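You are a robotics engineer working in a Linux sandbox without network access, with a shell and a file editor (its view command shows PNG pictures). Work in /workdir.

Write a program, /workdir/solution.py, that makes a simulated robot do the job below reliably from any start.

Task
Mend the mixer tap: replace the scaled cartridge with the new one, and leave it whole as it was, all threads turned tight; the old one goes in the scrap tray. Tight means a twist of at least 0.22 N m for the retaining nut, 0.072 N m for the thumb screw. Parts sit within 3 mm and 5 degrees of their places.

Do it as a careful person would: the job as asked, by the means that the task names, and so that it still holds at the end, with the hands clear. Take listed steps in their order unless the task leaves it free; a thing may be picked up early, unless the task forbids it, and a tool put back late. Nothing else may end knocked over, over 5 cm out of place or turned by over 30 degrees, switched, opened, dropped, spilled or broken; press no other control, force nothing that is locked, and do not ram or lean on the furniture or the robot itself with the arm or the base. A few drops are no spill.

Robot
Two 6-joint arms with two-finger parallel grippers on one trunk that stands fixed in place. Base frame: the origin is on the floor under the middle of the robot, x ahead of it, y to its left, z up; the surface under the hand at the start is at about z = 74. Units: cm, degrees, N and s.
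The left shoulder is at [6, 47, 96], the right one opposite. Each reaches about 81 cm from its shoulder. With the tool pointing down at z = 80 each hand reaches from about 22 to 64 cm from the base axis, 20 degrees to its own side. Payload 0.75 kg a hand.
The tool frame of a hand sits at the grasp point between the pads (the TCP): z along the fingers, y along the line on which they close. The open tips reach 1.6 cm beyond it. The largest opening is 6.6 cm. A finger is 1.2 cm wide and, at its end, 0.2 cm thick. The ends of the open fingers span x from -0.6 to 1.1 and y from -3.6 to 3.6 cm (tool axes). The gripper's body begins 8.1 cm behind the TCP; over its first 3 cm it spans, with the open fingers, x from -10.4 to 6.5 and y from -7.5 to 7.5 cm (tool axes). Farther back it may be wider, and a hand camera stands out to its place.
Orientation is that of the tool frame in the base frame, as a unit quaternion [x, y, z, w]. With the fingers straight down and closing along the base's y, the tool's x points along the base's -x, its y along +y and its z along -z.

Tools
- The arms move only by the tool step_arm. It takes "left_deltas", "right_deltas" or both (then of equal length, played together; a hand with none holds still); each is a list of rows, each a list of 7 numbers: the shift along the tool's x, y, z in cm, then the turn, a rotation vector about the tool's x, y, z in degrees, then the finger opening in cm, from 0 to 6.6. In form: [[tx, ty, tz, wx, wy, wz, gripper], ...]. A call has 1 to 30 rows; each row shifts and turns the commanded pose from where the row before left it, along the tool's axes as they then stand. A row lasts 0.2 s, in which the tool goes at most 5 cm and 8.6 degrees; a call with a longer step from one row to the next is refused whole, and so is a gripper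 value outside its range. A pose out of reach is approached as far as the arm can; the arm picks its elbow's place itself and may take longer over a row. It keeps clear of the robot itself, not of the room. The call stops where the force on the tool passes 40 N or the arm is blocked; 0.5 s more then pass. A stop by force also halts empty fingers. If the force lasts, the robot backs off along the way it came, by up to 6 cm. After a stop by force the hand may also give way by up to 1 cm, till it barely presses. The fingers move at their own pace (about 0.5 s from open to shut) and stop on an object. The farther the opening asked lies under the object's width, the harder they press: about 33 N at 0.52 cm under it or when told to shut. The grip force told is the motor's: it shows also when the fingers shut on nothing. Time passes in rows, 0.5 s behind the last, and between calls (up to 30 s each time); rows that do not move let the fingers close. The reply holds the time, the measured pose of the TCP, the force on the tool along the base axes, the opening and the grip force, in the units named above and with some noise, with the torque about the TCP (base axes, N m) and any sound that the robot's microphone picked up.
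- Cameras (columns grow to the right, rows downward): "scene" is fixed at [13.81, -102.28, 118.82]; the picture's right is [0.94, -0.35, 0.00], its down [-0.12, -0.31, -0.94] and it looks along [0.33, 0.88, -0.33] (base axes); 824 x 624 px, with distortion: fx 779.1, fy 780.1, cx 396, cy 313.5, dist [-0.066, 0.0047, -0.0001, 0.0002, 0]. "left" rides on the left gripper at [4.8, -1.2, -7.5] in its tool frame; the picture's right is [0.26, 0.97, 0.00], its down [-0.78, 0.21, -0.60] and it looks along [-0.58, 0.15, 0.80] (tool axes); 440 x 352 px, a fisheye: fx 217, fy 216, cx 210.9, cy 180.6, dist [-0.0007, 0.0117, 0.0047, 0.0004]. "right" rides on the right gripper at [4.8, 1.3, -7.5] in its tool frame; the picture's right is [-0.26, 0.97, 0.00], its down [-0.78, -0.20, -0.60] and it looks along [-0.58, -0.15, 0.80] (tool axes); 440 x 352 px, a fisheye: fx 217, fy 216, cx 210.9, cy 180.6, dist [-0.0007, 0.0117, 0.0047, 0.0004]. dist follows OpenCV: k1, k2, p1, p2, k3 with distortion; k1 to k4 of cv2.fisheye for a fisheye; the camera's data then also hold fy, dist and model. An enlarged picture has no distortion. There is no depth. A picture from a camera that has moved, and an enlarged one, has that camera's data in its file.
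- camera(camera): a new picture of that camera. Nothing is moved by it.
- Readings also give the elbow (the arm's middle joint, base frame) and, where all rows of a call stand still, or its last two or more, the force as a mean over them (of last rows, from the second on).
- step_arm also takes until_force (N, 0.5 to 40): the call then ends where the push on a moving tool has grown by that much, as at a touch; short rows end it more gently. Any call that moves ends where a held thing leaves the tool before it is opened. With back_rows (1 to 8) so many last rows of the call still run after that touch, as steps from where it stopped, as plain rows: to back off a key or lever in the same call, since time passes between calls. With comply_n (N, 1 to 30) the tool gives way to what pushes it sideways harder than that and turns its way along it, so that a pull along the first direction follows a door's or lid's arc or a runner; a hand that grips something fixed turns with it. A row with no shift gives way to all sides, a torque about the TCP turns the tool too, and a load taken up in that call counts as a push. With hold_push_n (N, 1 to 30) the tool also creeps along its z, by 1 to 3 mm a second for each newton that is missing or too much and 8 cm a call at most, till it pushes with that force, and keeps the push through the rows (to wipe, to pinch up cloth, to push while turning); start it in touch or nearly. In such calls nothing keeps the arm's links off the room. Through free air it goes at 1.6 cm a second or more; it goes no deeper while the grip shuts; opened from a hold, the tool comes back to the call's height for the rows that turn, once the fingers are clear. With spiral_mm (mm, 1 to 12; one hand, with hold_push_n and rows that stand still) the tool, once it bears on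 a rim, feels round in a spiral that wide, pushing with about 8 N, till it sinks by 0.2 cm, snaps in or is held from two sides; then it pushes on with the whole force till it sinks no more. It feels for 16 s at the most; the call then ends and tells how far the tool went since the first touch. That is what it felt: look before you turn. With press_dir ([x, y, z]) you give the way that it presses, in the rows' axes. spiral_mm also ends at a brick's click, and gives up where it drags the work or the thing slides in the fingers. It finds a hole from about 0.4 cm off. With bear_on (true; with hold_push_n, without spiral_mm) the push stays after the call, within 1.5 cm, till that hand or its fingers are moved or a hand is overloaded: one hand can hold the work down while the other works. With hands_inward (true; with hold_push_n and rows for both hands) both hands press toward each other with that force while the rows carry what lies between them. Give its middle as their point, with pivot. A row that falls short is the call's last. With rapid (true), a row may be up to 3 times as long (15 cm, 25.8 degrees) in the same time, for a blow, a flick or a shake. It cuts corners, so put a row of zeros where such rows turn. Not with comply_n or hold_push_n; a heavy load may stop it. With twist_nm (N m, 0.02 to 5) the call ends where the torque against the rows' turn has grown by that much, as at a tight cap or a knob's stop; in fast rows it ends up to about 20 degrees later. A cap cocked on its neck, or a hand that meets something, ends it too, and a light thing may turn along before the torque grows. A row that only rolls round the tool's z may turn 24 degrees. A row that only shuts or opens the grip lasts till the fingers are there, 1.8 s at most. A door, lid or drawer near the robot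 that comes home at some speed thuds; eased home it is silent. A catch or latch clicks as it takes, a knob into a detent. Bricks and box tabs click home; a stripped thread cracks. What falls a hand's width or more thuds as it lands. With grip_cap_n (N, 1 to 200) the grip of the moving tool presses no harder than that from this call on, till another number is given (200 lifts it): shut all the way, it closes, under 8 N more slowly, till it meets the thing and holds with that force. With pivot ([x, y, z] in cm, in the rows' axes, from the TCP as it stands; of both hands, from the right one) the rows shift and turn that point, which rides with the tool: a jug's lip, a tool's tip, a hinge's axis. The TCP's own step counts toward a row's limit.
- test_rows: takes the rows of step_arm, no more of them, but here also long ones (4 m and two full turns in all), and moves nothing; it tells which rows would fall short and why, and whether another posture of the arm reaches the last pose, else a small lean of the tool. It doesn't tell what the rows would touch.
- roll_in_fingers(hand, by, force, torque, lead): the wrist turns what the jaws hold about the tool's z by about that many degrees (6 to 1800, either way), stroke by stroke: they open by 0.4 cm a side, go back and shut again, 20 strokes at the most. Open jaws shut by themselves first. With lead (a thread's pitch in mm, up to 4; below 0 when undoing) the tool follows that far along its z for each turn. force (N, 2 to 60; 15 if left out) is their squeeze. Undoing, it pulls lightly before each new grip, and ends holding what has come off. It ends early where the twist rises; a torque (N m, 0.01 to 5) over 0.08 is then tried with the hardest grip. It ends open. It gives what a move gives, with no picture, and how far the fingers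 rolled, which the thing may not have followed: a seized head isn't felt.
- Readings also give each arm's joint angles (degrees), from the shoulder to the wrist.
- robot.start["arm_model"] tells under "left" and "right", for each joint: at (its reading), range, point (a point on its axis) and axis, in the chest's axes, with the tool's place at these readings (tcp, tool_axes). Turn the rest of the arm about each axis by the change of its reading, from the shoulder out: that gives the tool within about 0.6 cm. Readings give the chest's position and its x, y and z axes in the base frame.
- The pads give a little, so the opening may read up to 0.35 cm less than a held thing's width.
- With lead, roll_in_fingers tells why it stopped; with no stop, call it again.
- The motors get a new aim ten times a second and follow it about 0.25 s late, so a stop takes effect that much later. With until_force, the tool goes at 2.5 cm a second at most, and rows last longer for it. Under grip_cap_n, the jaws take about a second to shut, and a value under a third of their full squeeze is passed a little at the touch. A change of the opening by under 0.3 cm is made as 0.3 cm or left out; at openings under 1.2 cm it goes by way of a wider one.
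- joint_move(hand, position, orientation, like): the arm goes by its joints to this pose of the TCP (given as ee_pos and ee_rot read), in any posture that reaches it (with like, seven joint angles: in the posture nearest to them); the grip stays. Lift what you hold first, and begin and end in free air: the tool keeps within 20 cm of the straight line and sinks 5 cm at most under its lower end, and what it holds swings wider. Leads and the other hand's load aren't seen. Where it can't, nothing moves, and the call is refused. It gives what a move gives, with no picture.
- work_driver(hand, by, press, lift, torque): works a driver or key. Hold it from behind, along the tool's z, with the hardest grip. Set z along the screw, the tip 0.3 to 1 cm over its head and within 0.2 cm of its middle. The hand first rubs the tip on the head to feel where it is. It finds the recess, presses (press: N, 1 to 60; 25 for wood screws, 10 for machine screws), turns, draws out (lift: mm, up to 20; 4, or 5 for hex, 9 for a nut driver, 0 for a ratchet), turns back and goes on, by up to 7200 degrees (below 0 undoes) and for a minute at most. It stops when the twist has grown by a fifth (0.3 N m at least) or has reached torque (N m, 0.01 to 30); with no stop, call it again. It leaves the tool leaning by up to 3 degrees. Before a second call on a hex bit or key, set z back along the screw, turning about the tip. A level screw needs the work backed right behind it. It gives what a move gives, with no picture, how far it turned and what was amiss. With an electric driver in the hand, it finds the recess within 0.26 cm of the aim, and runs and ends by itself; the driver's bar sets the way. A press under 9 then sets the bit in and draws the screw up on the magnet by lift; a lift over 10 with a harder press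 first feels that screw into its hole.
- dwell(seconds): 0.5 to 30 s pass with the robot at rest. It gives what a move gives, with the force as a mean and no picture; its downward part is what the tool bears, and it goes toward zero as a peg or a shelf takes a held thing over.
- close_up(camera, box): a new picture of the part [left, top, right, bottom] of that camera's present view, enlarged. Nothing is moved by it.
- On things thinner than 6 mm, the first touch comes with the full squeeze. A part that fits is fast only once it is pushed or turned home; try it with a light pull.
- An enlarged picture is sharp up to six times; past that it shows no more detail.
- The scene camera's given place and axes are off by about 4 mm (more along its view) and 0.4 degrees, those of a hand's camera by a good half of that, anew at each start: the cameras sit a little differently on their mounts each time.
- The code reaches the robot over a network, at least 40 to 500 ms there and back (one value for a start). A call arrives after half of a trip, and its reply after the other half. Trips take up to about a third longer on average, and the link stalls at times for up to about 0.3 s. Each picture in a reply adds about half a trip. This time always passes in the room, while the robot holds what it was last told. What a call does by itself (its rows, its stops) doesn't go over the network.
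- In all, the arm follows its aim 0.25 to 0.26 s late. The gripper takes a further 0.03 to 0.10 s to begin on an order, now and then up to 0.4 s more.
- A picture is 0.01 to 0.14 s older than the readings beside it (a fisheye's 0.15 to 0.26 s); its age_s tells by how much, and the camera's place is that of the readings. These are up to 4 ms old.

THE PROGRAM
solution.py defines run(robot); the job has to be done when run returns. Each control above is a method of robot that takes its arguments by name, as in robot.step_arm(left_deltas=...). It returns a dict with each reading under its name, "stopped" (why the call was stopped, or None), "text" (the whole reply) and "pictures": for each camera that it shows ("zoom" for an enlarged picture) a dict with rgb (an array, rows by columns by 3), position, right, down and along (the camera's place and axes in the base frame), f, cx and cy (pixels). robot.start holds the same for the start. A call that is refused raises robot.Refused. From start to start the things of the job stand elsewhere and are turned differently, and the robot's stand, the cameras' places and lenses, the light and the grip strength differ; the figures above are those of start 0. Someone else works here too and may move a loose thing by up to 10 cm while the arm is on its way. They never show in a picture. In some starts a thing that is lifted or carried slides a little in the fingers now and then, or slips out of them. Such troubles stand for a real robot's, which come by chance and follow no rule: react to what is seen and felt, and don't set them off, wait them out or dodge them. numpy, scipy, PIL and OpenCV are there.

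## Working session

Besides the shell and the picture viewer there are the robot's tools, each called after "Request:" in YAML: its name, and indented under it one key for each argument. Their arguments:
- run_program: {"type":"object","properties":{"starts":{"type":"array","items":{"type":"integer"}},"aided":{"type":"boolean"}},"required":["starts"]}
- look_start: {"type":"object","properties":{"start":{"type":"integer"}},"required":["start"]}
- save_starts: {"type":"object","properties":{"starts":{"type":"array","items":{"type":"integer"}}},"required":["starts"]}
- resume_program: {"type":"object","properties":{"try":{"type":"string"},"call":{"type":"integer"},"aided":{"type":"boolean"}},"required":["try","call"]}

Start 0 reads:
time_s: 0.0
left_ee_pos: [28.34, 5.46, 105.68]
left_ee_rot: [0.002, 1.0, 0.008, -0.004]
left_force: [-0.2, 1.2, 0.2]
left_ft_torque: [0.05, 0.05, 0.0]
left_width: 6.6
left_grasp_force: 0.0
left_joint angles: [61.7, 24.6, 0.0, 56.0, 0.0, 100.3, 61.5]
left_elbow: [14.5, 31.21, 120.8]
right_ee_pos: [35.0, -22.84, 105.89]
right_ee_rot: [-0.003, 1.0, -0.005, -0.005]
right_force: [-0.3, 0.3, -0.7]
right_ft_torque: [0.03, -0.06, -0.01]
right_width: 6.6
right_grasp_force: 0.1
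right_joint angles: [39.8, 4.0, 0.0, 85.4, 0.0, 91.5, 39.4]
right_elbow: [12.2, -41.9, 125.5]
chest position: [-0.0, -0.01, 96.0]
chest axes: [[1.0, 0.0004, 0.0], [-0.0004, 1.0, 0.0], [0.0, 0.0, 1.0]]
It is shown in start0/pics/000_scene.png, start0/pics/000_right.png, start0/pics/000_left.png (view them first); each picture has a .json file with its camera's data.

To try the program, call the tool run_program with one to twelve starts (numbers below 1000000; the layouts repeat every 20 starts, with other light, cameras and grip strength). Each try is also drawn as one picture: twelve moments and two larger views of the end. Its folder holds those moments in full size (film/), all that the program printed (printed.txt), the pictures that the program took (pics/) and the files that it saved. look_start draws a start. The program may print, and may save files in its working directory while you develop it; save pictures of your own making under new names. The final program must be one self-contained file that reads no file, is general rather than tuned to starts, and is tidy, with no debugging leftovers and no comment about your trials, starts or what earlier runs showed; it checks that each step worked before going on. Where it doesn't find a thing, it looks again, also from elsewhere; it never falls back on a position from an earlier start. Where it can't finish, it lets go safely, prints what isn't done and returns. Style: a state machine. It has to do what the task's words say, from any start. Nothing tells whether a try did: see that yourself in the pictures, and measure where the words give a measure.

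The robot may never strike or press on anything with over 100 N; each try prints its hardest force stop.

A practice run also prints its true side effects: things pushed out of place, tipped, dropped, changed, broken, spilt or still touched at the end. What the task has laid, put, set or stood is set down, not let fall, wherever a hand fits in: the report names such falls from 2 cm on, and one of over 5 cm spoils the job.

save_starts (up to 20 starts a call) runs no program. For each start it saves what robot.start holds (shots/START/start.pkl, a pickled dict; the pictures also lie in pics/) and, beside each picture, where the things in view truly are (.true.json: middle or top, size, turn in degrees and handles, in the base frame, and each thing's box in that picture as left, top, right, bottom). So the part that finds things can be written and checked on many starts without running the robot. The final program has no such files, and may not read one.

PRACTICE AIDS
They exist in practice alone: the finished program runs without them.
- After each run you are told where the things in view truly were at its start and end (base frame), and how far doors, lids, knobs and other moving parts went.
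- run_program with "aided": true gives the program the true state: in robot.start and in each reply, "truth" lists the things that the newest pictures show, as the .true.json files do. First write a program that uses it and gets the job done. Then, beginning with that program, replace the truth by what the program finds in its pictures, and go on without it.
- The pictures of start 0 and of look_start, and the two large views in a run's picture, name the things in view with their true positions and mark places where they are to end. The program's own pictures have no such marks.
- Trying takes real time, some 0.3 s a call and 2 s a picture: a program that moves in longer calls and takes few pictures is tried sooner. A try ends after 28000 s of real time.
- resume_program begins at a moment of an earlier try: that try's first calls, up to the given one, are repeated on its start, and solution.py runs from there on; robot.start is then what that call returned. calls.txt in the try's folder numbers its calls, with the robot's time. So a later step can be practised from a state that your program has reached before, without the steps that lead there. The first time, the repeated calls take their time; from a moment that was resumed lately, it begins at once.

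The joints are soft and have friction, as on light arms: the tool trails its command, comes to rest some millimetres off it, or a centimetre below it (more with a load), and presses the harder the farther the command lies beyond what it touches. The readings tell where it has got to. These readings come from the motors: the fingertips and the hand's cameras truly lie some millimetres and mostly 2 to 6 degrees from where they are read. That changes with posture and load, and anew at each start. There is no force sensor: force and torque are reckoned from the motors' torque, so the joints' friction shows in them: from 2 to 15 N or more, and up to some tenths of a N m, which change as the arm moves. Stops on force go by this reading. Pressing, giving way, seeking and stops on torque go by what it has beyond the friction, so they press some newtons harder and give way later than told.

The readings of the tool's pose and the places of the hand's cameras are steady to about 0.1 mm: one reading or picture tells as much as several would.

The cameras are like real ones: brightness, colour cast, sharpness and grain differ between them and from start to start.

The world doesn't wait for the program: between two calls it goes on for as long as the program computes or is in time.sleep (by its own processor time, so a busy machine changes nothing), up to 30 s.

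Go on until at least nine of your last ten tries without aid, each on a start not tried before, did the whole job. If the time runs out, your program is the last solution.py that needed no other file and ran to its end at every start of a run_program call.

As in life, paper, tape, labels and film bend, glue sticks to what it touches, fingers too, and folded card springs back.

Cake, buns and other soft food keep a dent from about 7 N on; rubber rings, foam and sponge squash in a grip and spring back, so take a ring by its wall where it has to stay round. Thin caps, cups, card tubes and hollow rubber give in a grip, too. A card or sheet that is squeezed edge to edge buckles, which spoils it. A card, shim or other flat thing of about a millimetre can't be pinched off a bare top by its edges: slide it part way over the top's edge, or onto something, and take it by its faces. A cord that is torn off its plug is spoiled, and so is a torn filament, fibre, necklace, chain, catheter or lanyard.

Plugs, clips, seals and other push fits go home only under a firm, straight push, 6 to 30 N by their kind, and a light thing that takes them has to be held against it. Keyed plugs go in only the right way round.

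```bash
cd /workdir; ls -laR . | head -50; cat start0/pics/*.json; nproc; free -g; python3 -c "import sys, cv2, scipy, numpy; print(sys.version, cv2.__version__, scipy.__version__, numpy.__version__)"
```

```text
.:
total 16
drwxr-xr-x  4 agent agent 4096 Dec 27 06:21 .
drwxr-xr-x 22 root  root  4096 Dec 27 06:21 ..
drwxr-xr-x  2 agent agent 4096 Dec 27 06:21 pics
drwxr-xr-x  3 agent agent 4096 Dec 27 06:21 start0

./pics:
total 8
drwxr-xr-x 2 agent agent 4096 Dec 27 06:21 .
drwxr-xr-x 4 agent agent 4096 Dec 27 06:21 ..

./start0:
total 12
drwxr-xr-x 3 agent agent 4096 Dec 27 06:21 .
drwxr-xr-x 4 agent agent 4096 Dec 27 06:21 ..
drwxr-xr-x 2 agent agent 4096 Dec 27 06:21 pics

./start0/pics:
total 1084
drwxr-xr-x 2 agent agent   4096 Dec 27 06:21 .
drwxr-xr-x 3 agent agent   4096 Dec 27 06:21 ..
-rw-r--r-- 1 agent agent    269 Jan  1  1970 000_left.json
-rw-r--r-- 1 agent agent 231099 Jan  1  1970 000_left.png
-rw-r--r-- 1 agent agent    274 Jan  1  1970 000_right.json
-rw-r--r-- 1 agent agent 205516 Jan  1  1970 000_right.png
-rw-r--r-- 1 agent agent    276 Jan  1  1970 000_scene.json
-rw-r--r-- 1 agent agent 645338 Jan  1  1970 000_scene.png
{"position": [23.54, 4.13, 113.13], "right": [-0.2532, 0.9673, 0.0158], "down": [0.7804, 0.1945, 0.5942], "along": [0.5717, 0.1628, -0.8041], "f": 217.0, "cx": 210.9, "cy": 180.6, "fy": 216.0, "dist": [-0.0007, 0.0117, 0.0047, 0.0004], "model": "fisheye", "age_s": 0.2}{"position": [30.32, -21.51, 113.48], "right": [0.2498, 0.9682, -0.0114], "down": [0.7832, -0.195, 0.5904], "along": [0.5694, -0.1565, -0.8071], "f": 217.0, "cx": 210.9, "cy": 180.6, "fy": 216.0, "dist": [-0.0007, 0.0117, 0.0047, 0.0004], "model": "fisheye", "age_s": 0.194}{"position": [13.81, -102.28, 118.82], "right": [0.9358, -0.3526, 0.0], "down": [-0.1156, -0.3068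, -0.9447], "along": [0.3331, 0.8841, -0.3278], "f": 779.1, "cx": 396.0, "cy": 313.5, "fy": 780.1, "dist": [-0.066, 0.0047, -0.0001, 0.0002, 0], "model": "radial", "age_s": 0.117}2
               total        used        free      shared  buff/cache   available
Mem:               3           0           3           0           0           3
Swap:              0           0           0
3.13.15 (main, Aug  5 2026, 12:25:43) [GCC 15.3.0] 4.12.0 1.16.1 2.3.5
```

View /workdir/start0/pics/000_scene.png

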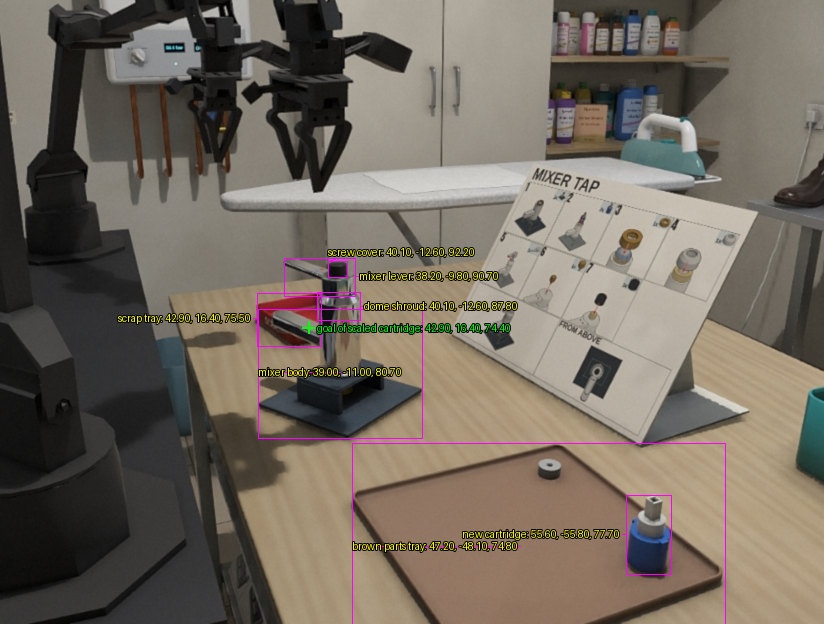

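View /workdir/start0/pics/000_right.png

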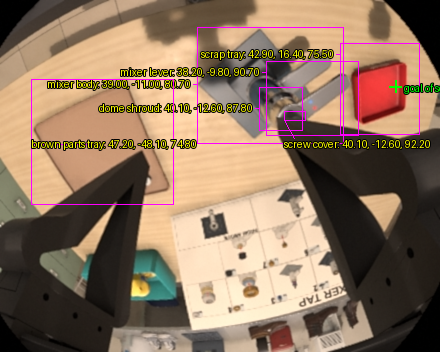

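View /workdir/start0/pics/000_left.png

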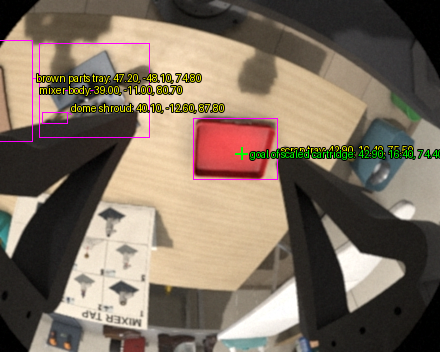

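Request:
save_starts:
  starts: [0,1,2,3,4,5,6,7,8,9,10,11,12,13,14,15,16,17,18,19]

```text
shots/0: start.pkl, pics/000_scene.true.json, pics/000_right.true.json, pics/000_left.true.json
shots/1: start.pkl, pics/000_scene.true.json, pics/000_right.true.json, pics/000_left.true.json
shots/2: start.pkl, pics/000_scene.true.json, pics/000_right.true.json, pics/000_left.true.json
shots/3: start.pkl, pics/000_scene.true.json, pics/000_right.true.json, pics/000_left.true.json
shots/4: start.pkl, pics/000_scene.true.json, pics/000_right.true.json, pics/000_left.true.json
shots/5: start.pkl, pics/000_scene.true.json, pics/000_right.true.json, pics/000_left.true.json
shots/6: start.pkl, pics/000_scene.true.json, pics/000_right.true.json, pics/000_left.true.json
shots/7: start.pkl, pics/000_scene.true.json, pics/000_right.true.json, pics/000_left.true.json
shots/8: start.pkl, pics/000_scene.true.json, pics/000_right.true.json, pics/000_left.true.json
shots/9: start.pkl, pics/000_scene.true.json, pics/000_right.true.json, pics/000_left.true.json
shots/10: start.pkl, pics/000_scene.true.json, pics/000_right.true.json, pics/000_left.true.json
shots/11: start.pkl, pics/000_scene.true.json, pics/000_right.true.json, pics/000_left.true.json
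shots/12: start.pkl, pics/000_scene.true.json, pics/000_right.true.json, pics/000_left.true.json
shots/13: start.pkl, pics/000_scene.true.json, pics/000_right.true.json, pics/000_left.true.json
shots/14: start.pkl, pics/000_scene.true.json, pics/000_right.true.json, pics/000_left.true.json
shots/15: start.pkl, pics/000_scene.true.json, pics/000_right.true.json, pics/000_left.true.json
shots/16: start.pkl, pics/000_scene.true.json, pics/000_right.true.json, pics/000_left.true.json
shots/17: start.pkl, pics/000_scene.true.json, pics/000_right.true.json, pics/000_left.true.json
shots/18: start.pkl, pics/000_scene.true.json, pics/000_right.true.json, pics/000_left.true.json
shots/19: start.pkl, pics/000_scene.true.json, pics/000_right.true.json, pics/000_left.true.json
```

```bash
cd /workdir; ls -R shots | head -40; cat shots/0/pics/*scene*.true.json
```

```text
shots:
0
1
10
11
12
13
14
15
16
17
18
19
2
3
4
5
6
7
8
9

shots/0:
pics
start.pkl

shots/0/pics:
000_left.json
000_left.png
000_left.true.json
000_right.json
000_right.png
000_right.true.json
000_scene.json
000_scene.png
000_scene.true.json

shots/1:
pics
start.pkl
{"time_s": 0.0, "things": [{"name": "mixer body", "centre": [39.0, -11.0, 80.7], "size": [16.0, 18.9, 13.4], "yaw": -146.0, "tilt": 0, "foot_top_z": [74.0, 87.4], "box": [258, 309, 422, 438]}, {"name": "new cartridge", "centre": [55.6, -55.8, 77.7], "size": [4.0, 3.5, 6.6], "yaw": -88.0, "tilt": 0, "foot_top_z": [74.4, 81.0], "box": [626, 495, 671, 574]}, {"name": "mixer lever", "centre": [38.2, -9.8, 90.7], "size": [4.1, 10.8, 2.9], "yaw": -146.0, "tilt": 0, "foot_top_z": [89.2, 92.1], "box": [284, 258, 355, 296]}, {"name": "dome shroud", "centre": [40.1, -12.6, 87.8], "size": [5.2, 5.2, 2.7], "yaw": -146.0, "tilt": 0, "foot_top_z": [86.4, 89.1], "box":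 [317, 292, 360, 320]}, {"name": "screw cover", "centre": [40.1, -12.6, 92.2], "size": [2.4, 2.4, 1.4], "yaw": -146.0, "tilt": 0, "foot_top_z": [91.5, 92.9], "box": [328, 261, 347, 277]}, {"name": "scrap", "top": [42.9, 16.4, 74.4], "size": [14.4, 11.4], "yaw": -79.0}, {"name": "scrap tray", "centre": [42.9, 16.4, 75.5], "size": [15.0, 12.0, 3.0], "yaw": -79.0, "tilt": 0, "foot_top_z": [74.0, 77.0], "box": [257, 293, 321, 346]}, {"name": "brown parts tray", "centre": [47.2, -48.1, 74.8], "size": [26.0, 26.0, 1.6], "yaw": -88.0, "tilt": 0, "foot_top_z": [74.0, 75.6], "box": [352, 443, 725, 646]}]}
```

```bash
cd /workdir; cat > /tmp/a.py <<'E'
import json,pickle,numpy as np,cv2
for s in range(20):
    T={}
    for c in ['scene','left','right']:
        for t in json.load(open(f'shots/{s}/pics/000_{c}.true.json'))['things']:
            T[t['name']]=t
    d=pickle.load(open(f'shots/{s}/start.pkl','rb'))
    print(s, d['pictures']['scene']['position'], d['left_ee_pos'], d['right_ee_pos'])
    for n,t in T.items():
        print('   ',n,t.get('centre',t.get('top')),t['size'],t['yaw'],t.get('foot_top_z'), {k:v for k,v in t.items() if k not in('name','centre','top','size','yaw','foot_top_z','box','tilt')})
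def show(d,i=0):
    for k,v in d.items():
        if isinstance(v,dict): print(' '*i,k); show(v,i+2)
        elif isinstance(v,np.ndarray): print(' '*i,k,v.shape)
        else: print(' '*i,k,repr(v)[:1500])
show(pickle.load(open(f'shots/0/start.pkl','rb')))
ims=[cv2.imread(f'shots/{s}/pics/000_scene.png') for s in range(20)]
for k in range(4):
    a=ims[k*6:k*6+6]
    while len(a)<6:a.append(a[0]*0)
    cv2.imwrite(f'/tmp/m{k}.jpg',np.vstack([np.hstack(a[:2]),np.hstack(a[2:4]),np.hstack(a[4:])]))
E
python3 /tmp/a.py
```

```text
0 [  13.81 -102.28  118.82] [28.34, 5.46, 105.68] [35.0, -22.84, 105.89]
    mixer body [39.0, -11.0, 80.7] [16.0, 18.9, 13.4] -146.0 [74.0, 87.4] {}
    new cartridge [55.6, -55.8, 77.7] [4.0, 3.5, 6.6] -88.0 [74.4, 81.0] {}
    mixer lever [38.2, -9.8, 90.7] [4.1, 10.8, 2.9] -146.0 [89.2, 92.1] {}
    dome shroud [40.1, -12.6, 87.8] [5.2, 5.2, 2.7] -146.0 [86.4, 89.1] {}
    screw cover [40.1, -12.6, 92.2] [2.4, 2.4, 1.4] -146.0 [91.5, 92.9] {}
    scrap [42.9, 16.4, 74.4] [14.4, 11.4] -79.0 None {}
    scrap tray [42.9, 16.4, 75.5] [15.0, 12.0, 3.0] -79.0 [74.0, 77.0] {}
    brown parts tray [47.2, -48.1, 74.8] [26.0, 26.0, 1.6] -88.0 [74.0, 75.6] {}
1 [-15.96  51.57 110.41] [28.78, 2.04, 105.68] [33.44, -25.11, 110.31]
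    mixer body [40.0, -13.9, 80.7] [16.0, 18.9, 13.4] -102.0 [74.0, 87.4] {}
    new cartridge [49.6, -63.2, 77.7] [4.0, 3.5, 6.6] -85.0 [74.4, 81.0] {}
    mixer lever [38.6, -13.6, 90.7] [4.1, 10.8, 2.9] -102.0 [89.2, 92.1] {}
    dome shroud [41.9, -14.3, 87.8] [5.2, 5.2, 2.7] -102.0 [86.4, 89.1] {}
    screw cover [41.9, -14.3, 92.2] [2.4, 2.4, 1.4] -102.0 [91.5, 92.9] {}
    scrap [35.3, 8.7, 74.4] [14.4, 11.4] -87.0 None {}
    scrap tray [35.3, 8.7, 75.5] [15.0, 12.0, 3.0] -87.0 [74.0, 77.0] {}
    tap leaflet [67.6, -28.2, 87.3] [42.0, 19.3, 26.5] -92.0 [74.0, 100.5] {}
2 [-27.38  51.11 128.25] [32.39, 14.17, 105.78] [27.09, -10.02, 110.63]
    mixer body [37.7, 0.2, 80.7] [16.0, 18.9, 13.4] -95.0 [74.0, 87.4] {}
    new cartridge [48.0, -47.1, 77.7] [4.0, 3.5, 6.6] -105.0 [74.4, 81.0] {}
    mixer lever [36.3, 0.3, 90.7] [4.1, 10.8, 2.9] -95.0 [89.2, 92.1] {}
    dome shroud [39.6, 0.0, 87.8] [5.2, 5.2, 2.7] -95.0 [86.4, 89.1] {}
    screw cover [39.6, 0.0, 92.2] [2.4, 2.4, 1.4] -95.0 [91.5, 92.9] {}
    scrap [39.2, 26.3, 74.4] [14.4, 11.4] -111.0 None {}
    scrap tray [39.2, 26.3, 75.5] [15.0, 12.0, 3.0] -111.0 [74.0, 77.0] {}
3 [-58.55 -78.73 137.42] [27.9, 7.36, 105.78] [34.73, -23.2, 105.86]
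    mixer body [41.6, -12.6, 80.7] [16.0, 18.9, 13.4] -159.0 [74.0, 87.4] {}
    new cartridge [53.4, -53.6, 77.7] [4.0, 3.5, 6.6] -87.0 [74.4, 81.0] {}
    mixer lever [41.1, -11.3, 90.7] [4.1, 10.8, 2.9] -159.0 [89.2, 92.1] {}
    dome shroud [42.3, -14.4, 87.8] [5.2, 5.2, 2.7] -159.0 [86.4, 89.1] {}
    screw cover [42.3, -14.4, 92.2] [2.4, 2.4, 1.4] -159.0 [91.5, 92.9] {}
    scrap [45.0, 18.3, 74.4] [14.4, 11.4] -62.0 None {}
    scrap tray [45.0, 18.3, 75.5] [15.0, 12.0, 3.0] -62.0 [74.0, 77.0] {}
    brown parts tray [44.9, -46.1, 74.8] [26.0, 26.0, 1.6] -87.0 [74.0, 75.6] {}
4 [  14.01 -102.86  128.69] [28.6, 3.71, 105.7] [37.82, -24.99, 105.81]
    mixer body [37.9, -12.7, 80.7] [16.0, 18.9, 13.4] -132.0 [74.0, 87.4] {}
    new cartridge [44.9, -57.7, 77.7] [4.0, 3.5, 6.6] -94.0 [74.4, 81.0] {}
    mixer lever [36.9, -11.8, 90.7] [4.1, 10.8, 2.9] -132.0 [89.2, 92.1] {}
    dome shroud [39.4, -14.0, 87.8] [5.2, 5.2, 2.7] -132.0 [86.4, 89.1] {}
    screw cover [39.4, -14.0, 92.2] [2.4, 2.4, 1.4] -132.0 [91.5, 92.9] {}
    scrap [35.8, 18.0, 74.4] [14.4, 11.4] -105.0 None {}
    scrap tray [35.8, 18.0, 75.5] [15.0, 12.0, 3.0] -105.0 [74.0, 77.0] {}
    brown parts tray [37.5, -49.1, 74.8] [26.0, 26.0, 1.6] -94.0 [74.0, 75.6] {}
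    tap leaflet [69.2, -10.4, 87.3] [42.0, 19.3, 26.5] -79.0 [74.0, 100.5] {}
5 [   3.74 -104.69  117.61] [27.35, 9.42, 108.65] [39.46, -25.53, 105.81]
    mixer body [42.7, -7.4, 80.7] [16.0, 18.9, 13.4] -175.0 [74.0, 87.4] {}
    new cartridge [44.7, -59.0, 77.7] [4.0, 3.5, 6.6] -100.0 [74.4, 81.0] {}
    mixer lever [42.5, -6.0, 90.7] [4.1, 10.8, 2.9] -175.0 [89.2, 92.1] {}
    dome shroud [42.9, -9.4, 87.8] [5.2, 5.2, 2.7] -175.0 [86.4, 89.1] {}
    screw cover [42.9, -9.4, 92.2] [2.4, 2.4, 1.4] -175.0 [91.5, 92.9] {}
    scrap [36.2, 16.2, 74.4] [14.4, 11.4] -87.0 None {}
    scrap tray [36.2, 16.2, 75.5] [15.0, 12.0, 3.0] -87.0 [74.0, 77.0] {}
    tap leaflet [66.3, -18.2, 87.3] [42.0, 19.3, 26.5] -94.0 [74.0, 100.5] {}
    brown parts tray [38.3, -49.7, 74.8] [26.0, 26.0, 1.6] -100.0 [74.0, 75.6] {}
6 [ -5.72 -92.1  125.45] [27.47, 8.98, 110.59] [31.18, -16.62, 109.89]
    mixer body [37.5, -9.4, 80.7] [16.0, 18.9, 13.4] -142.0 [74.0, 87.4] {}
    new cartridge [44.3, -52.3, 77.7] [4.0, 3.5, 6.6] -107.0 [74.4, 81.0] {}
    mixer lever [36.7, -8.3, 90.7] [4.1, 10.8, 2.9] -142.0 [89.2, 92.1] {}
    dome shroud [38.7, -10.9, 87.8] [5.2, 5.2, 2.7] -142.0 [86.4, 89.1] {}
    screw cover [38.7, -10.9, 92.2] [2.4, 2.4, 1.4] -142.0 [91.5, 92.9] {}
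    scrap [34.4, 20.6, 74.4] [14.4, 11.4] -94.0 None {}
    scrap tray [34.4, 20.6, 75.5] [15.0, 12.0, 3.0] -94.0 [74.0, 77.0] {}
7 [-32.5   46.87 123.88] [27.78, 7.83, 105.76] [29.86, -18.95, 110.0]
    mixer body [44.1, -7.9, 80.7] [16.0, 18.9, 13.4] -153.0 [74.0, 87.4] {}
    new cartridge [43.8, -47.0, 77.7] [4.0, 3.5, 6.6] -98.0 [74.4, 81.0] {}
    mixer lever [43.4, -6.7, 90.7] [4.1, 10.8, 2.9] -153.0 [89.2, 92.1] {}
    dome shroud [44.9, -9.7, 87.8] [5.2, 5.2, 2.7] -153.0 [86.4, 89.1] {}
    screw cover [44.9, -9.7, 92.2] [2.4, 2.4, 1.4] -153.0 [91.5, 92.9] {}
    scrap [36.3, 25.1, 74.4] [14.4, 11.4] -100.0 None {}
    scrap tray [36.3, 25.1, 75.5] [15.0, 12.0, 3.0] -100.0 [74.0, 77.0] {}
    brown parts tray [37.1, -37.9, 74.8] [26.0, 26.0, 1.6] -98.0 [74.0, 75.6] {}
8 [ -8.1  -90.46 125.76] [27.38, 9.06, 105.76] [35.24, -22.39, 105.85]
    mixer body [37.8, -6.8, 80.7] [16.0, 18.9, 13.4] -124.0 [74.0, 87.4] {}
    new cartridge [50.3, -53.6, 77.7] [4.0, 3.5, 6.6] -86.0 [74.4, 81.0] {}
    mixer lever [36.6, -6.0, 90.7] [4.1, 10.8, 2.9] -124.0 [89.2, 92.1] {}
    dome shroud [39.4, -7.9, 87.8] [5.2, 5.2, 2.7] -124.0 [86.4, 89.1] {}
    screw cover [39.4, -7.9, 92.2] [2.4, 2.4, 1.4] -124.0 [91.5, 92.9] {}
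    scrap [35.2, 20.2, 74.4] [14.4, 11.4] -80.0 None {}
    scrap tray [35.2, 20.2, 75.5] [15.0, 12.0, 3.0] -80.0 [74.0, 77.0] {}
    brown parts tray [41.8, -46.1, 74.8] [26.0, 26.0, 1.6] -86.0 [74.0, 75.6] {}
    tap leaflet [71.8, -13.1, 87.3] [42.0, 19.3, 26.5] -80.0 [74.0, 100.5] {}
9 [ -3.35 -85.41 134.02] [28.35, 5.34, 105.69] [33.62, -24.72, 105.9]
    mixer body [37.3, -11.9, 80.7] [16.0, 18.9, 13.4] -160.0 [74.0, 87.4] {}
    new cartridge [51.8, -50.9, 77.7] [4.0, 3.5, 6.6] -91.0 [74.4, 81.0] {}
    mixer lever [36.9, -10.6, 90.7] [4.1, 10.8, 2.9] -160.0 [89.2, 92.1] {}
    dome shroud [38.0, -13.7, 87.8] [5.2, 5.2, 2.7] -160.0 [86.4, 89.1] {}
    screw cover [38.0, -13.7, 92.2] [2.4, 2.4, 1.4] -160.0 [91.5, 92.9] {}
    scrap [38.2, 26.3, 74.4] [14.4, 11.4] -73.0 None {}
    brown parts tray [43.9, -42.7, 74.8] [26.0, 26.0, 1.6] -91.0 [74.0, 75.6] {}
    scrap tray [38.2, 26.3, 75.5] [15.0, 12.0, 3.0] -73.0 [74.0, 77.0] {}
10 [ 23.17 -95.7  133.15] [27.56, 8.71, 105.75] [31.44, -16.05, 105.83]
    mixer body [35.1, -4.1, 80.7] [16.0, 18.9, 13.4] -118.0 [74.0, 87.4] {}
    new cartridge [52.6, -51.1, 77.7] [4.0, 3.5, 6.6] -93.0 [74.4, 81.0] {}
    mixer lever [33.9, -3.5, 90.7] [4.1, 10.8, 2.9] -118.0 [89.2, 92.1] {}
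    dome shroud [36.8, -5.1, 87.8] [5.2, 5.2, 2.7] -118.0 [86.4, 89.1] {}
    screw cover [36.8, -5.1, 92.2] [2.4, 2.4, 1.4] -118.0 [91.5, 92.9] {}
    scrap [40.2, 20.1, 74.4] [14.4, 11.4] -75.0 None {}
    scrap tray [40.2, 20.1, 75.5] [15.0, 12.0, 3.0] -75.0 [74.0, 77.0] {}
    brown parts tray [45.0, -42.7, 74.8] [26.0, 26.0, 1.6] -93.0 [74.0, 75.6] {}
11 [ -4.49 -92.14 135.57] [28.85, 0.58, 105.59] [37.65, -33.26, 111.73]
    mixer body [38.2, -19.8, 80.7] [16.0, 18.9, 13.4] -88.0 [74.0, 87.4] {}
    new cartridge [50.5, -59.2, 77.7] [4.0, 3.5, 6.6] -99.0 [74.4, 81.0] {}
    mixer lever [36.8, -19.9, 90.7] [4.1, 10.8, 2.9] -88.0 [89.2, 92.1] {}
    dome shroud [40.2, -19.7, 87.8] [5.2, 5.2, 2.7] -88.0 [86.4, 89.1] {}
    screw cover [40.2, -19.7, 92.2] [2.4, 2.4, 1.4] -88.0 [91.5, 92.9] {}
    scrap [39.0, 17.9, 74.4] [14.4, 11.4] -74.0 None {}
    scrap tray [39.0, 17.9, 75.5] [15.0, 12.0, 3.0] -74.0 [74.0, 77.0] {}
    brown parts tray [43.9, -50.0, 74.8] [26.0, 26.0, 1.6] -99.0 [74.0, 75.6] {}
12 [ -14.7  -120.76  142.7 ] [28.55, 3.81, 105.62] [37.75, -39.38, 108.77]
    mixer body [34.5, -15.4, 80.7] [16.0, 18.9, 13.4] -158.0 [74.0, 87.4] {}
    new cartridge [47.6, -51.1, 77.7] [4.0, 3.5, 6.6] -75.0 [74.4, 81.0] {}
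    mixer lever [34.0, -14.1, 90.7] [4.1, 10.8, 2.9] -158.0 [89.2, 92.1] {}
    dome shroud [35.3, -17.2, 87.8] [5.2, 5.2, 2.7] -158.0 [86.4, 89.1] {}
    screw cover [35.3, -17.2, 92.2] [2.4, 2.4, 1.4] -158.0 [91.5, 92.9] {}
    scrap [37.7, 20.2, 74.4] [14.4, 11.4] -71.0 None {}
    brown parts tray [37.8, -45.5, 74.8] [26.0, 26.0, 1.6] -75.0 [74.0, 75.6] {}
    scrap tray [37.7, 20.2, 75.5] [15.0, 12.0, 3.0] -71.0 [74.0, 77.0] {}
13 [-25.21  55.92 124.97] [35.5, 22.08, 105.81] [32.83, -12.87, 105.76]
    mixer body [37.5, 0.1, 80.7] [16.0, 18.9, 13.4] -161.0 [74.0, 87.4] {}
    new cartridge [54.6, -45.4, 77.7] [4.0, 3.5, 6.6] -79.0 [74.4, 81.0] {}
    mixer lever [37.1, 1.4, 90.7] [4.1, 10.8, 2.9] -161.0 [89.2, 92.1] {}
    dome shroud [38.2, -1.8, 87.8] [5.2, 5.2, 2.7] -161.0 [86.4, 89.1] {}
    screw cover [38.2, -1.8, 92.2] [2.4, 2.4, 1.4] -161.0 [91.5, 92.9] {}
    scrap [39.7, 27.8, 74.4] [14.4, 11.4] -111.0 None {}
    scrap tray [39.7, 27.8, 75.5] [15.0, 12.0, 3.0] -111.0 [74.0, 77.0] {}
    brown parts tray [45.2, -39.1, 74.8] [26.0, 26.0, 1.6] -79.0 [74.0, 75.6] {}
14 [  -6.21 -112.13  139.75] [29.66, 19.3, 113.03] [27.08, -9.92, 109.79]
    mixer body [33.5, 2.2, 80.7] [16.0, 18.9, 13.4] -136.0 [74.0, 87.4] {}
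    new cartridge [46.2, -38.6, 77.7] [4.0, 3.5, 6.6] -101.0 [74.4, 81.0] {}
    mixer lever [32.5, 3.2, 90.7] [4.1, 10.8, 2.9] -136.0 [89.2, 92.1] {}
    dome shroud [34.8, 0.8, 87.8] [5.2, 5.2, 2.7] -136.0 [86.4, 89.1] {}
    screw cover [34.8, 0.8, 92.2] [2.4, 2.4, 1.4] -136.0 [91.5, 92.9] {}
    scrap [37.7, 30.1, 74.4] [14.4, 11.4] -106.0 None {}
    scrap tray [37.7, 30.1, 75.5] [15.0, 12.0, 3.0] -106.0 [74.0, 77.0] {}
    brown parts tray [39.8, -29.2, 74.8] [26.0, 26.0, 1.6] -101.0 [74.0, 75.6] {}
15 [   2.88 -101.85  113.88] [28.8, 0.67, 105.65] [29.65, -29.56, 115.27]
    mixer body [32.8, -17.8, 80.7] [16.0, 18.9, 13.4] -102.0 [74.0, 87.4] {}
    new cartridge [50.0, -55.1, 77.7] [4.0, 3.5, 6.6] -82.0 [74.4, 81.0] {}
    mixer lever [31.4, -17.6, 90.7] [4.1, 10.8, 2.9] -102.0 [89.2, 92.1] {}
    dome shroud [34.7, -18.2, 87.8] [5.2, 5.2, 2.7] -102.0 [86.4, 89.1] {}
    screw cover [34.7, -18.2, 92.2] [2.4, 2.4, 1.4] -102.0 [91.5, 92.9] {}
    scrap [35.8, 16.8, 74.4] [14.4, 11.4] -102.0 None {}
    scrap tray [35.8, 16.8, 75.5] [15.0, 12.0, 3.0] -102.0 [74.0, 77.0] {}
16 [-27.44  56.22 121.63] [28.28, 5.53, 105.67] [30.72, -17.51, 110.74]
    mixer body [36.8, -11.6, 80.7] [16.0, 18.9, 13.4] -140.0 [74.0, 87.4] {}
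    new cartridge [43.4, -53.2, 77.7] [4.0, 3.5, 6.6] -105.0 [74.4, 81.0] {}
    mixer lever [35.9, -10.6, 90.7] [4.1, 10.8, 2.9] -140.0 [89.2, 92.1] {}
    dome shroud [38.1, -13.1, 87.8] [5.2, 5.2, 2.7] -140.0 [86.4, 89.1] {}
    screw cover [38.1, -13.1, 92.2] [2.4, 2.4, 1.4] -140.0 [91.5, 92.9] {}
    scrap [33.4, 22.9, 74.4] [14.4, 11.4] -73.0 None {}
    scrap tray [33.4, 22.9, 75.5] [15.0, 12.0, 3.0] -73.0 [74.0, 77.0] {}
17 [ 10.86 -94.46 123.18] [28.59, 3.67, 105.68] [29.96, -18.67, 109.62]
    mixer body [38.8, -13.3, 80.7] [16.0, 18.9, 13.4] -115.0 [74.0, 87.4] {}
    new cartridge [54.8, -48.5, 77.7] [4.0, 3.5, 6.6] -82.0 [74.4, 81.0] {}
    mixer lever [37.6, -12.7, 90.7] [4.1, 10.8, 2.9] -115.0 [89.2, 92.1] {}
    dome shroud [40.6, -14.1, 87.8] [5.2, 5.2, 2.7] -115.0 [86.4, 89.1] {}
    screw cover [40.6, -14.1, 92.2] [2.4, 2.4, 1.4] -115.0 [91.5, 92.9] {}
    scrap [40.5, 22.2, 74.4] [14.4, 11.4] -59.0 None {}
    scrap tray [40.5, 22.2, 75.5] [15.0, 12.0, 3.0] -59.0 [74.0, 77.0] {}
    brown parts tray [45.7, -41.7, 74.8] [26.0, 26.0, 1.6] -82.0 [74.0, 75.6] {}
18 [ 11.    69.46 130.77] [28.64, 3.34, 105.72] [38.39, -24.52, 105.78]
    mixer body [39.1, -14.3, 80.7] [16.0, 18.9, 13.4] -110.0 [74.0, 87.4] {}
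    new cartridge [48.9, -56.1, 77.7] [4.0, 3.5, 6.6] -86.0 [74.4, 81.0] {}
    mixer lever [37.7, -13.8, 90.7] [4.1, 10.8, 2.9] -110.0 [89.2, 92.1] {}
    dome shroud [40.9, -15.0, 87.8] [5.2, 5.2, 2.7] -110.0 [86.4, 89.1] {}
    screw cover [40.9, -15.0, 92.2] [2.4, 2.4, 1.4] -110.0 [91.5, 92.9] {}
    scrap [35.6, 20.2, 74.4] [14.4, 11.4] -90.0 None {}
    scrap tray [35.6, 20.2, 75.5] [15.0, 12.0, 3.0] -90.0 [74.0, 77.0] {}
    tap leaflet [66.1, -12.1, 87.3] [42.0, 19.3, 26.5] -90.0 [74.0, 100.5] {}
    brown parts tray [40.4, -48.7, 74.8] [26.0, 26.0, 1.6] -86.0 [74.0, 75.6] {}
19 [ -9.9  -89.19 123.8 ] [27.18, 9.64, 105.79] [33.97, -24.36, 108.19]
    mixer body [41.5, -8.7, 80.7] [16.0, 18.9, 13.4] -157.0 [74.0, 87.4] {}
    new cartridge [45.8, -51.7, 77.7] [4.0, 3.5, 6.6] -98.0 [74.4, 81.0] {}
    mixer lever [40.9, -7.4, 90.7] [4.1, 10.8, 2.9] -157.0 [89.2, 92.1] {}
    dome shroud [42.2, -10.5, 87.8] [5.2, 5.2, 2.7] -157.0 [86.4, 89.1] {}
    screw cover [42.2, -10.5, 92.2] [2.4, 2.4, 1.4] -157.0 [91.5, 92.9] {}
    scrap [37.0, 17.6, 74.4] [14.4, 11.4] -128.0 None {}
    scrap tray [37.0, 17.6, 75.5] [15.0, 12.0, 3.0] -128.0 [74.0, 77.0] {}
    brown parts tray [39.0, -42.7, 74.8] [26.0, 26.0, 1.6] -98.0 [74.0, 75.6] {}
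    tap leaflet [67.0, -12.5, 87.3] [42.0, 19.3, 26.5] -86.0 [74.0, 100.5] {}
 stopped None
 text 'time_s: 0.0\nleft_ee_pos: [28.34, 5.46, 105.68]\nleft_ee_rot: [0.002, 1.0, 0.008, -0.004]\nleft_force: [-0.2, 1.2, 0.2]\nleft_ft_torque: [0.05, 0.05, 0.0]\nleft_width: 6.6\nleft_grasp_force: 0.0\nleft_joint angles: [61.7, 24.6, 0.0, 56.0, 0.0, 100.3, 61.5]\nleft_elbow: [14.5, 31.21, 120.8]\nright_ee_pos: [35.0, -22.84, 105.89]\nright_ee_rot: [-0.003, 1.0, -0.005, -0.005]\nright_force: [-0.3, 0.3, -0.7]\nright_ft_torque: [0.03, -0.06, -0.01]\nright_width: 6.6\nright_grasp_force: 0.1\nright_joint angles: [39.8, 4.0, 0.0, 85.4, 0.0, 91.5, 39.4]\nright_elbow: [12.2, -41.9, 125.5]\nchest position: [-0.0, -0.01, 96.0]\nchest axes: [[1.0, 0.0004, 0.0], [-0.0004, 1.0, 0.0], [0.0, 0.0, 1.0]]'
 time_s 0.0
 left_ee_pos [28.34, 5.46, 105.68]
 left_ee_rot [0.002, 1.0, 0.008, -0.004]
 left_force [-0.2, 1.2, 0.2]
 left_ft_torque [0.05, 0.05, 0.0]
 left_width 6.6
 left_grasp_force 0.0
 left_joint angles [61.7, 24.6, 0.0, 56.0, 0.0, 100.3, 61.5]
 left_elbow [14.5, 31.21, 120.8]
 right_ee_pos [35.0, -22.84, 105.89]
 right_ee_rot [-0.003, 1.0, -0.005, -0.005]
 right_force [-0.3, 0.3, -0.7]
 right_ft_torque [0.03, -0.06, -0.01]
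 right_width 6.6
 right_grasp_force 0.1
 right_joint angles [39.8, 4.0, 0.0, 85.4, 0.0, 91.5, 39.4]
 right_elbow [12.2, -41.9, 125.5]
 chest position [-0.0, -0.01, 96.0]
 chest axes [[1.0, 0.0004, 0.0], [-0.0004, 1.0, 0.0], [0.0, 0.0, 1.0]]
 pictures
   scene
     position (3,)
     right (3,)
     down (3,)
     along (3,)
     f 779.1
     cx 396.0
     cy 313.5
     fy 780.1
     dist (5,)
     model 'radial'
     age_s 0.117
     rgb (624, 824, 3)
   right
     position (3,)
     right (3,)
     down (3,)
     along (3,)
     f 217.0
     cx 210.9
     cy 180.6
     fy 216.0
     dist (4,)
     model 'fisheye'
     age_s 0.194
     rgb (352, 440, 3)
   left
     position (3,)
     right (3,)
     down (3,)
     along (3,)
     f 217.0
     cx 210.9
     cy 180.6
     fy 216.0
     dist (4,)
     model 'fisheye'
     age_s 0.2
     rgb (352, 440, 3)
 arm_model
   left
     at [61.74, 24.62, 0.0, 56.05, -0.01, 100.29, 61.48]
     range [[-175.0, 175.0], [-104.0, 70.0], [0.0, 0.0], [2.0, 178.0], [-175.0, 175.0], [-105.0, 126.0], [-175.0, 175.0]]
     point [[6.0, 47.0, -4.8], [6.0, 47.0, 0.0], [6.0, 47.0, 0.0], [14.48, 31.22, 24.79], [23.82, 13.84, 28.03], [28.49, 5.15, 29.65], [28.41, 5.3, 19.18]]
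     axis [[0.0, 0.0, -1.0], [0.8808, 0.4734, 0.0], [0.0, 0.0, 0.0], [0.8808, 0.4734, 0.0], [-0.4671, 0.8692, -0.1621], [0.8808, 0.4734, 0.0002], [0.0078, -0.0149, 0.9999]]
     slides [False, False, False, False, False, False, False]
     tcp [28.35, 5.44, 9.68]
     tool_axes [[-1.0, 0.0037, 0.007], [0.0038, 0.9999, 0.0149], [-0.007, 0.0149, -0.9999]]
   right
     at [39.79, 3.95, 0.0, 85.42, 0.04, 91.46, 39.42]
     range [[-175.0, 175.0], [-104.0, 70.0], [0.0, 0.0], [2.0, 178.0], [-175.0, 175.0], [-105.0, 126.0], [-175.0, 175.0]]
     point [[6.0, -47.0, -4.81], [6.0, -47.0, 0.0], [6.0, -47.0, 0.0], [12.15, -41.87, 29.52], [27.52, -29.08, 29.74], [35.21, -22.68, 29.85], [35.09, -22.77, 19.37]]
     axis [[0.0, 0.0, 1.0], [-0.6399, 0.7684, 0.0], [0.0, 0.0, 0.0], [-0.6399, 0.7684, 0.0], [0.7684, 0.6399, 0.011], [-0.6399, 0.7684, 0.0006], [-0.0115, -0.0087, -0.9999]]
     slides [False, False, False, False, False, False, False]
     tcp [34.98, -22.85, 9.88]
     tool_axes [[-0.9999, -0.0055, 0.0108], [-0.0056, 0.9999, -0.0087], [-0.0107, -0.0087, -0.9999]]
```

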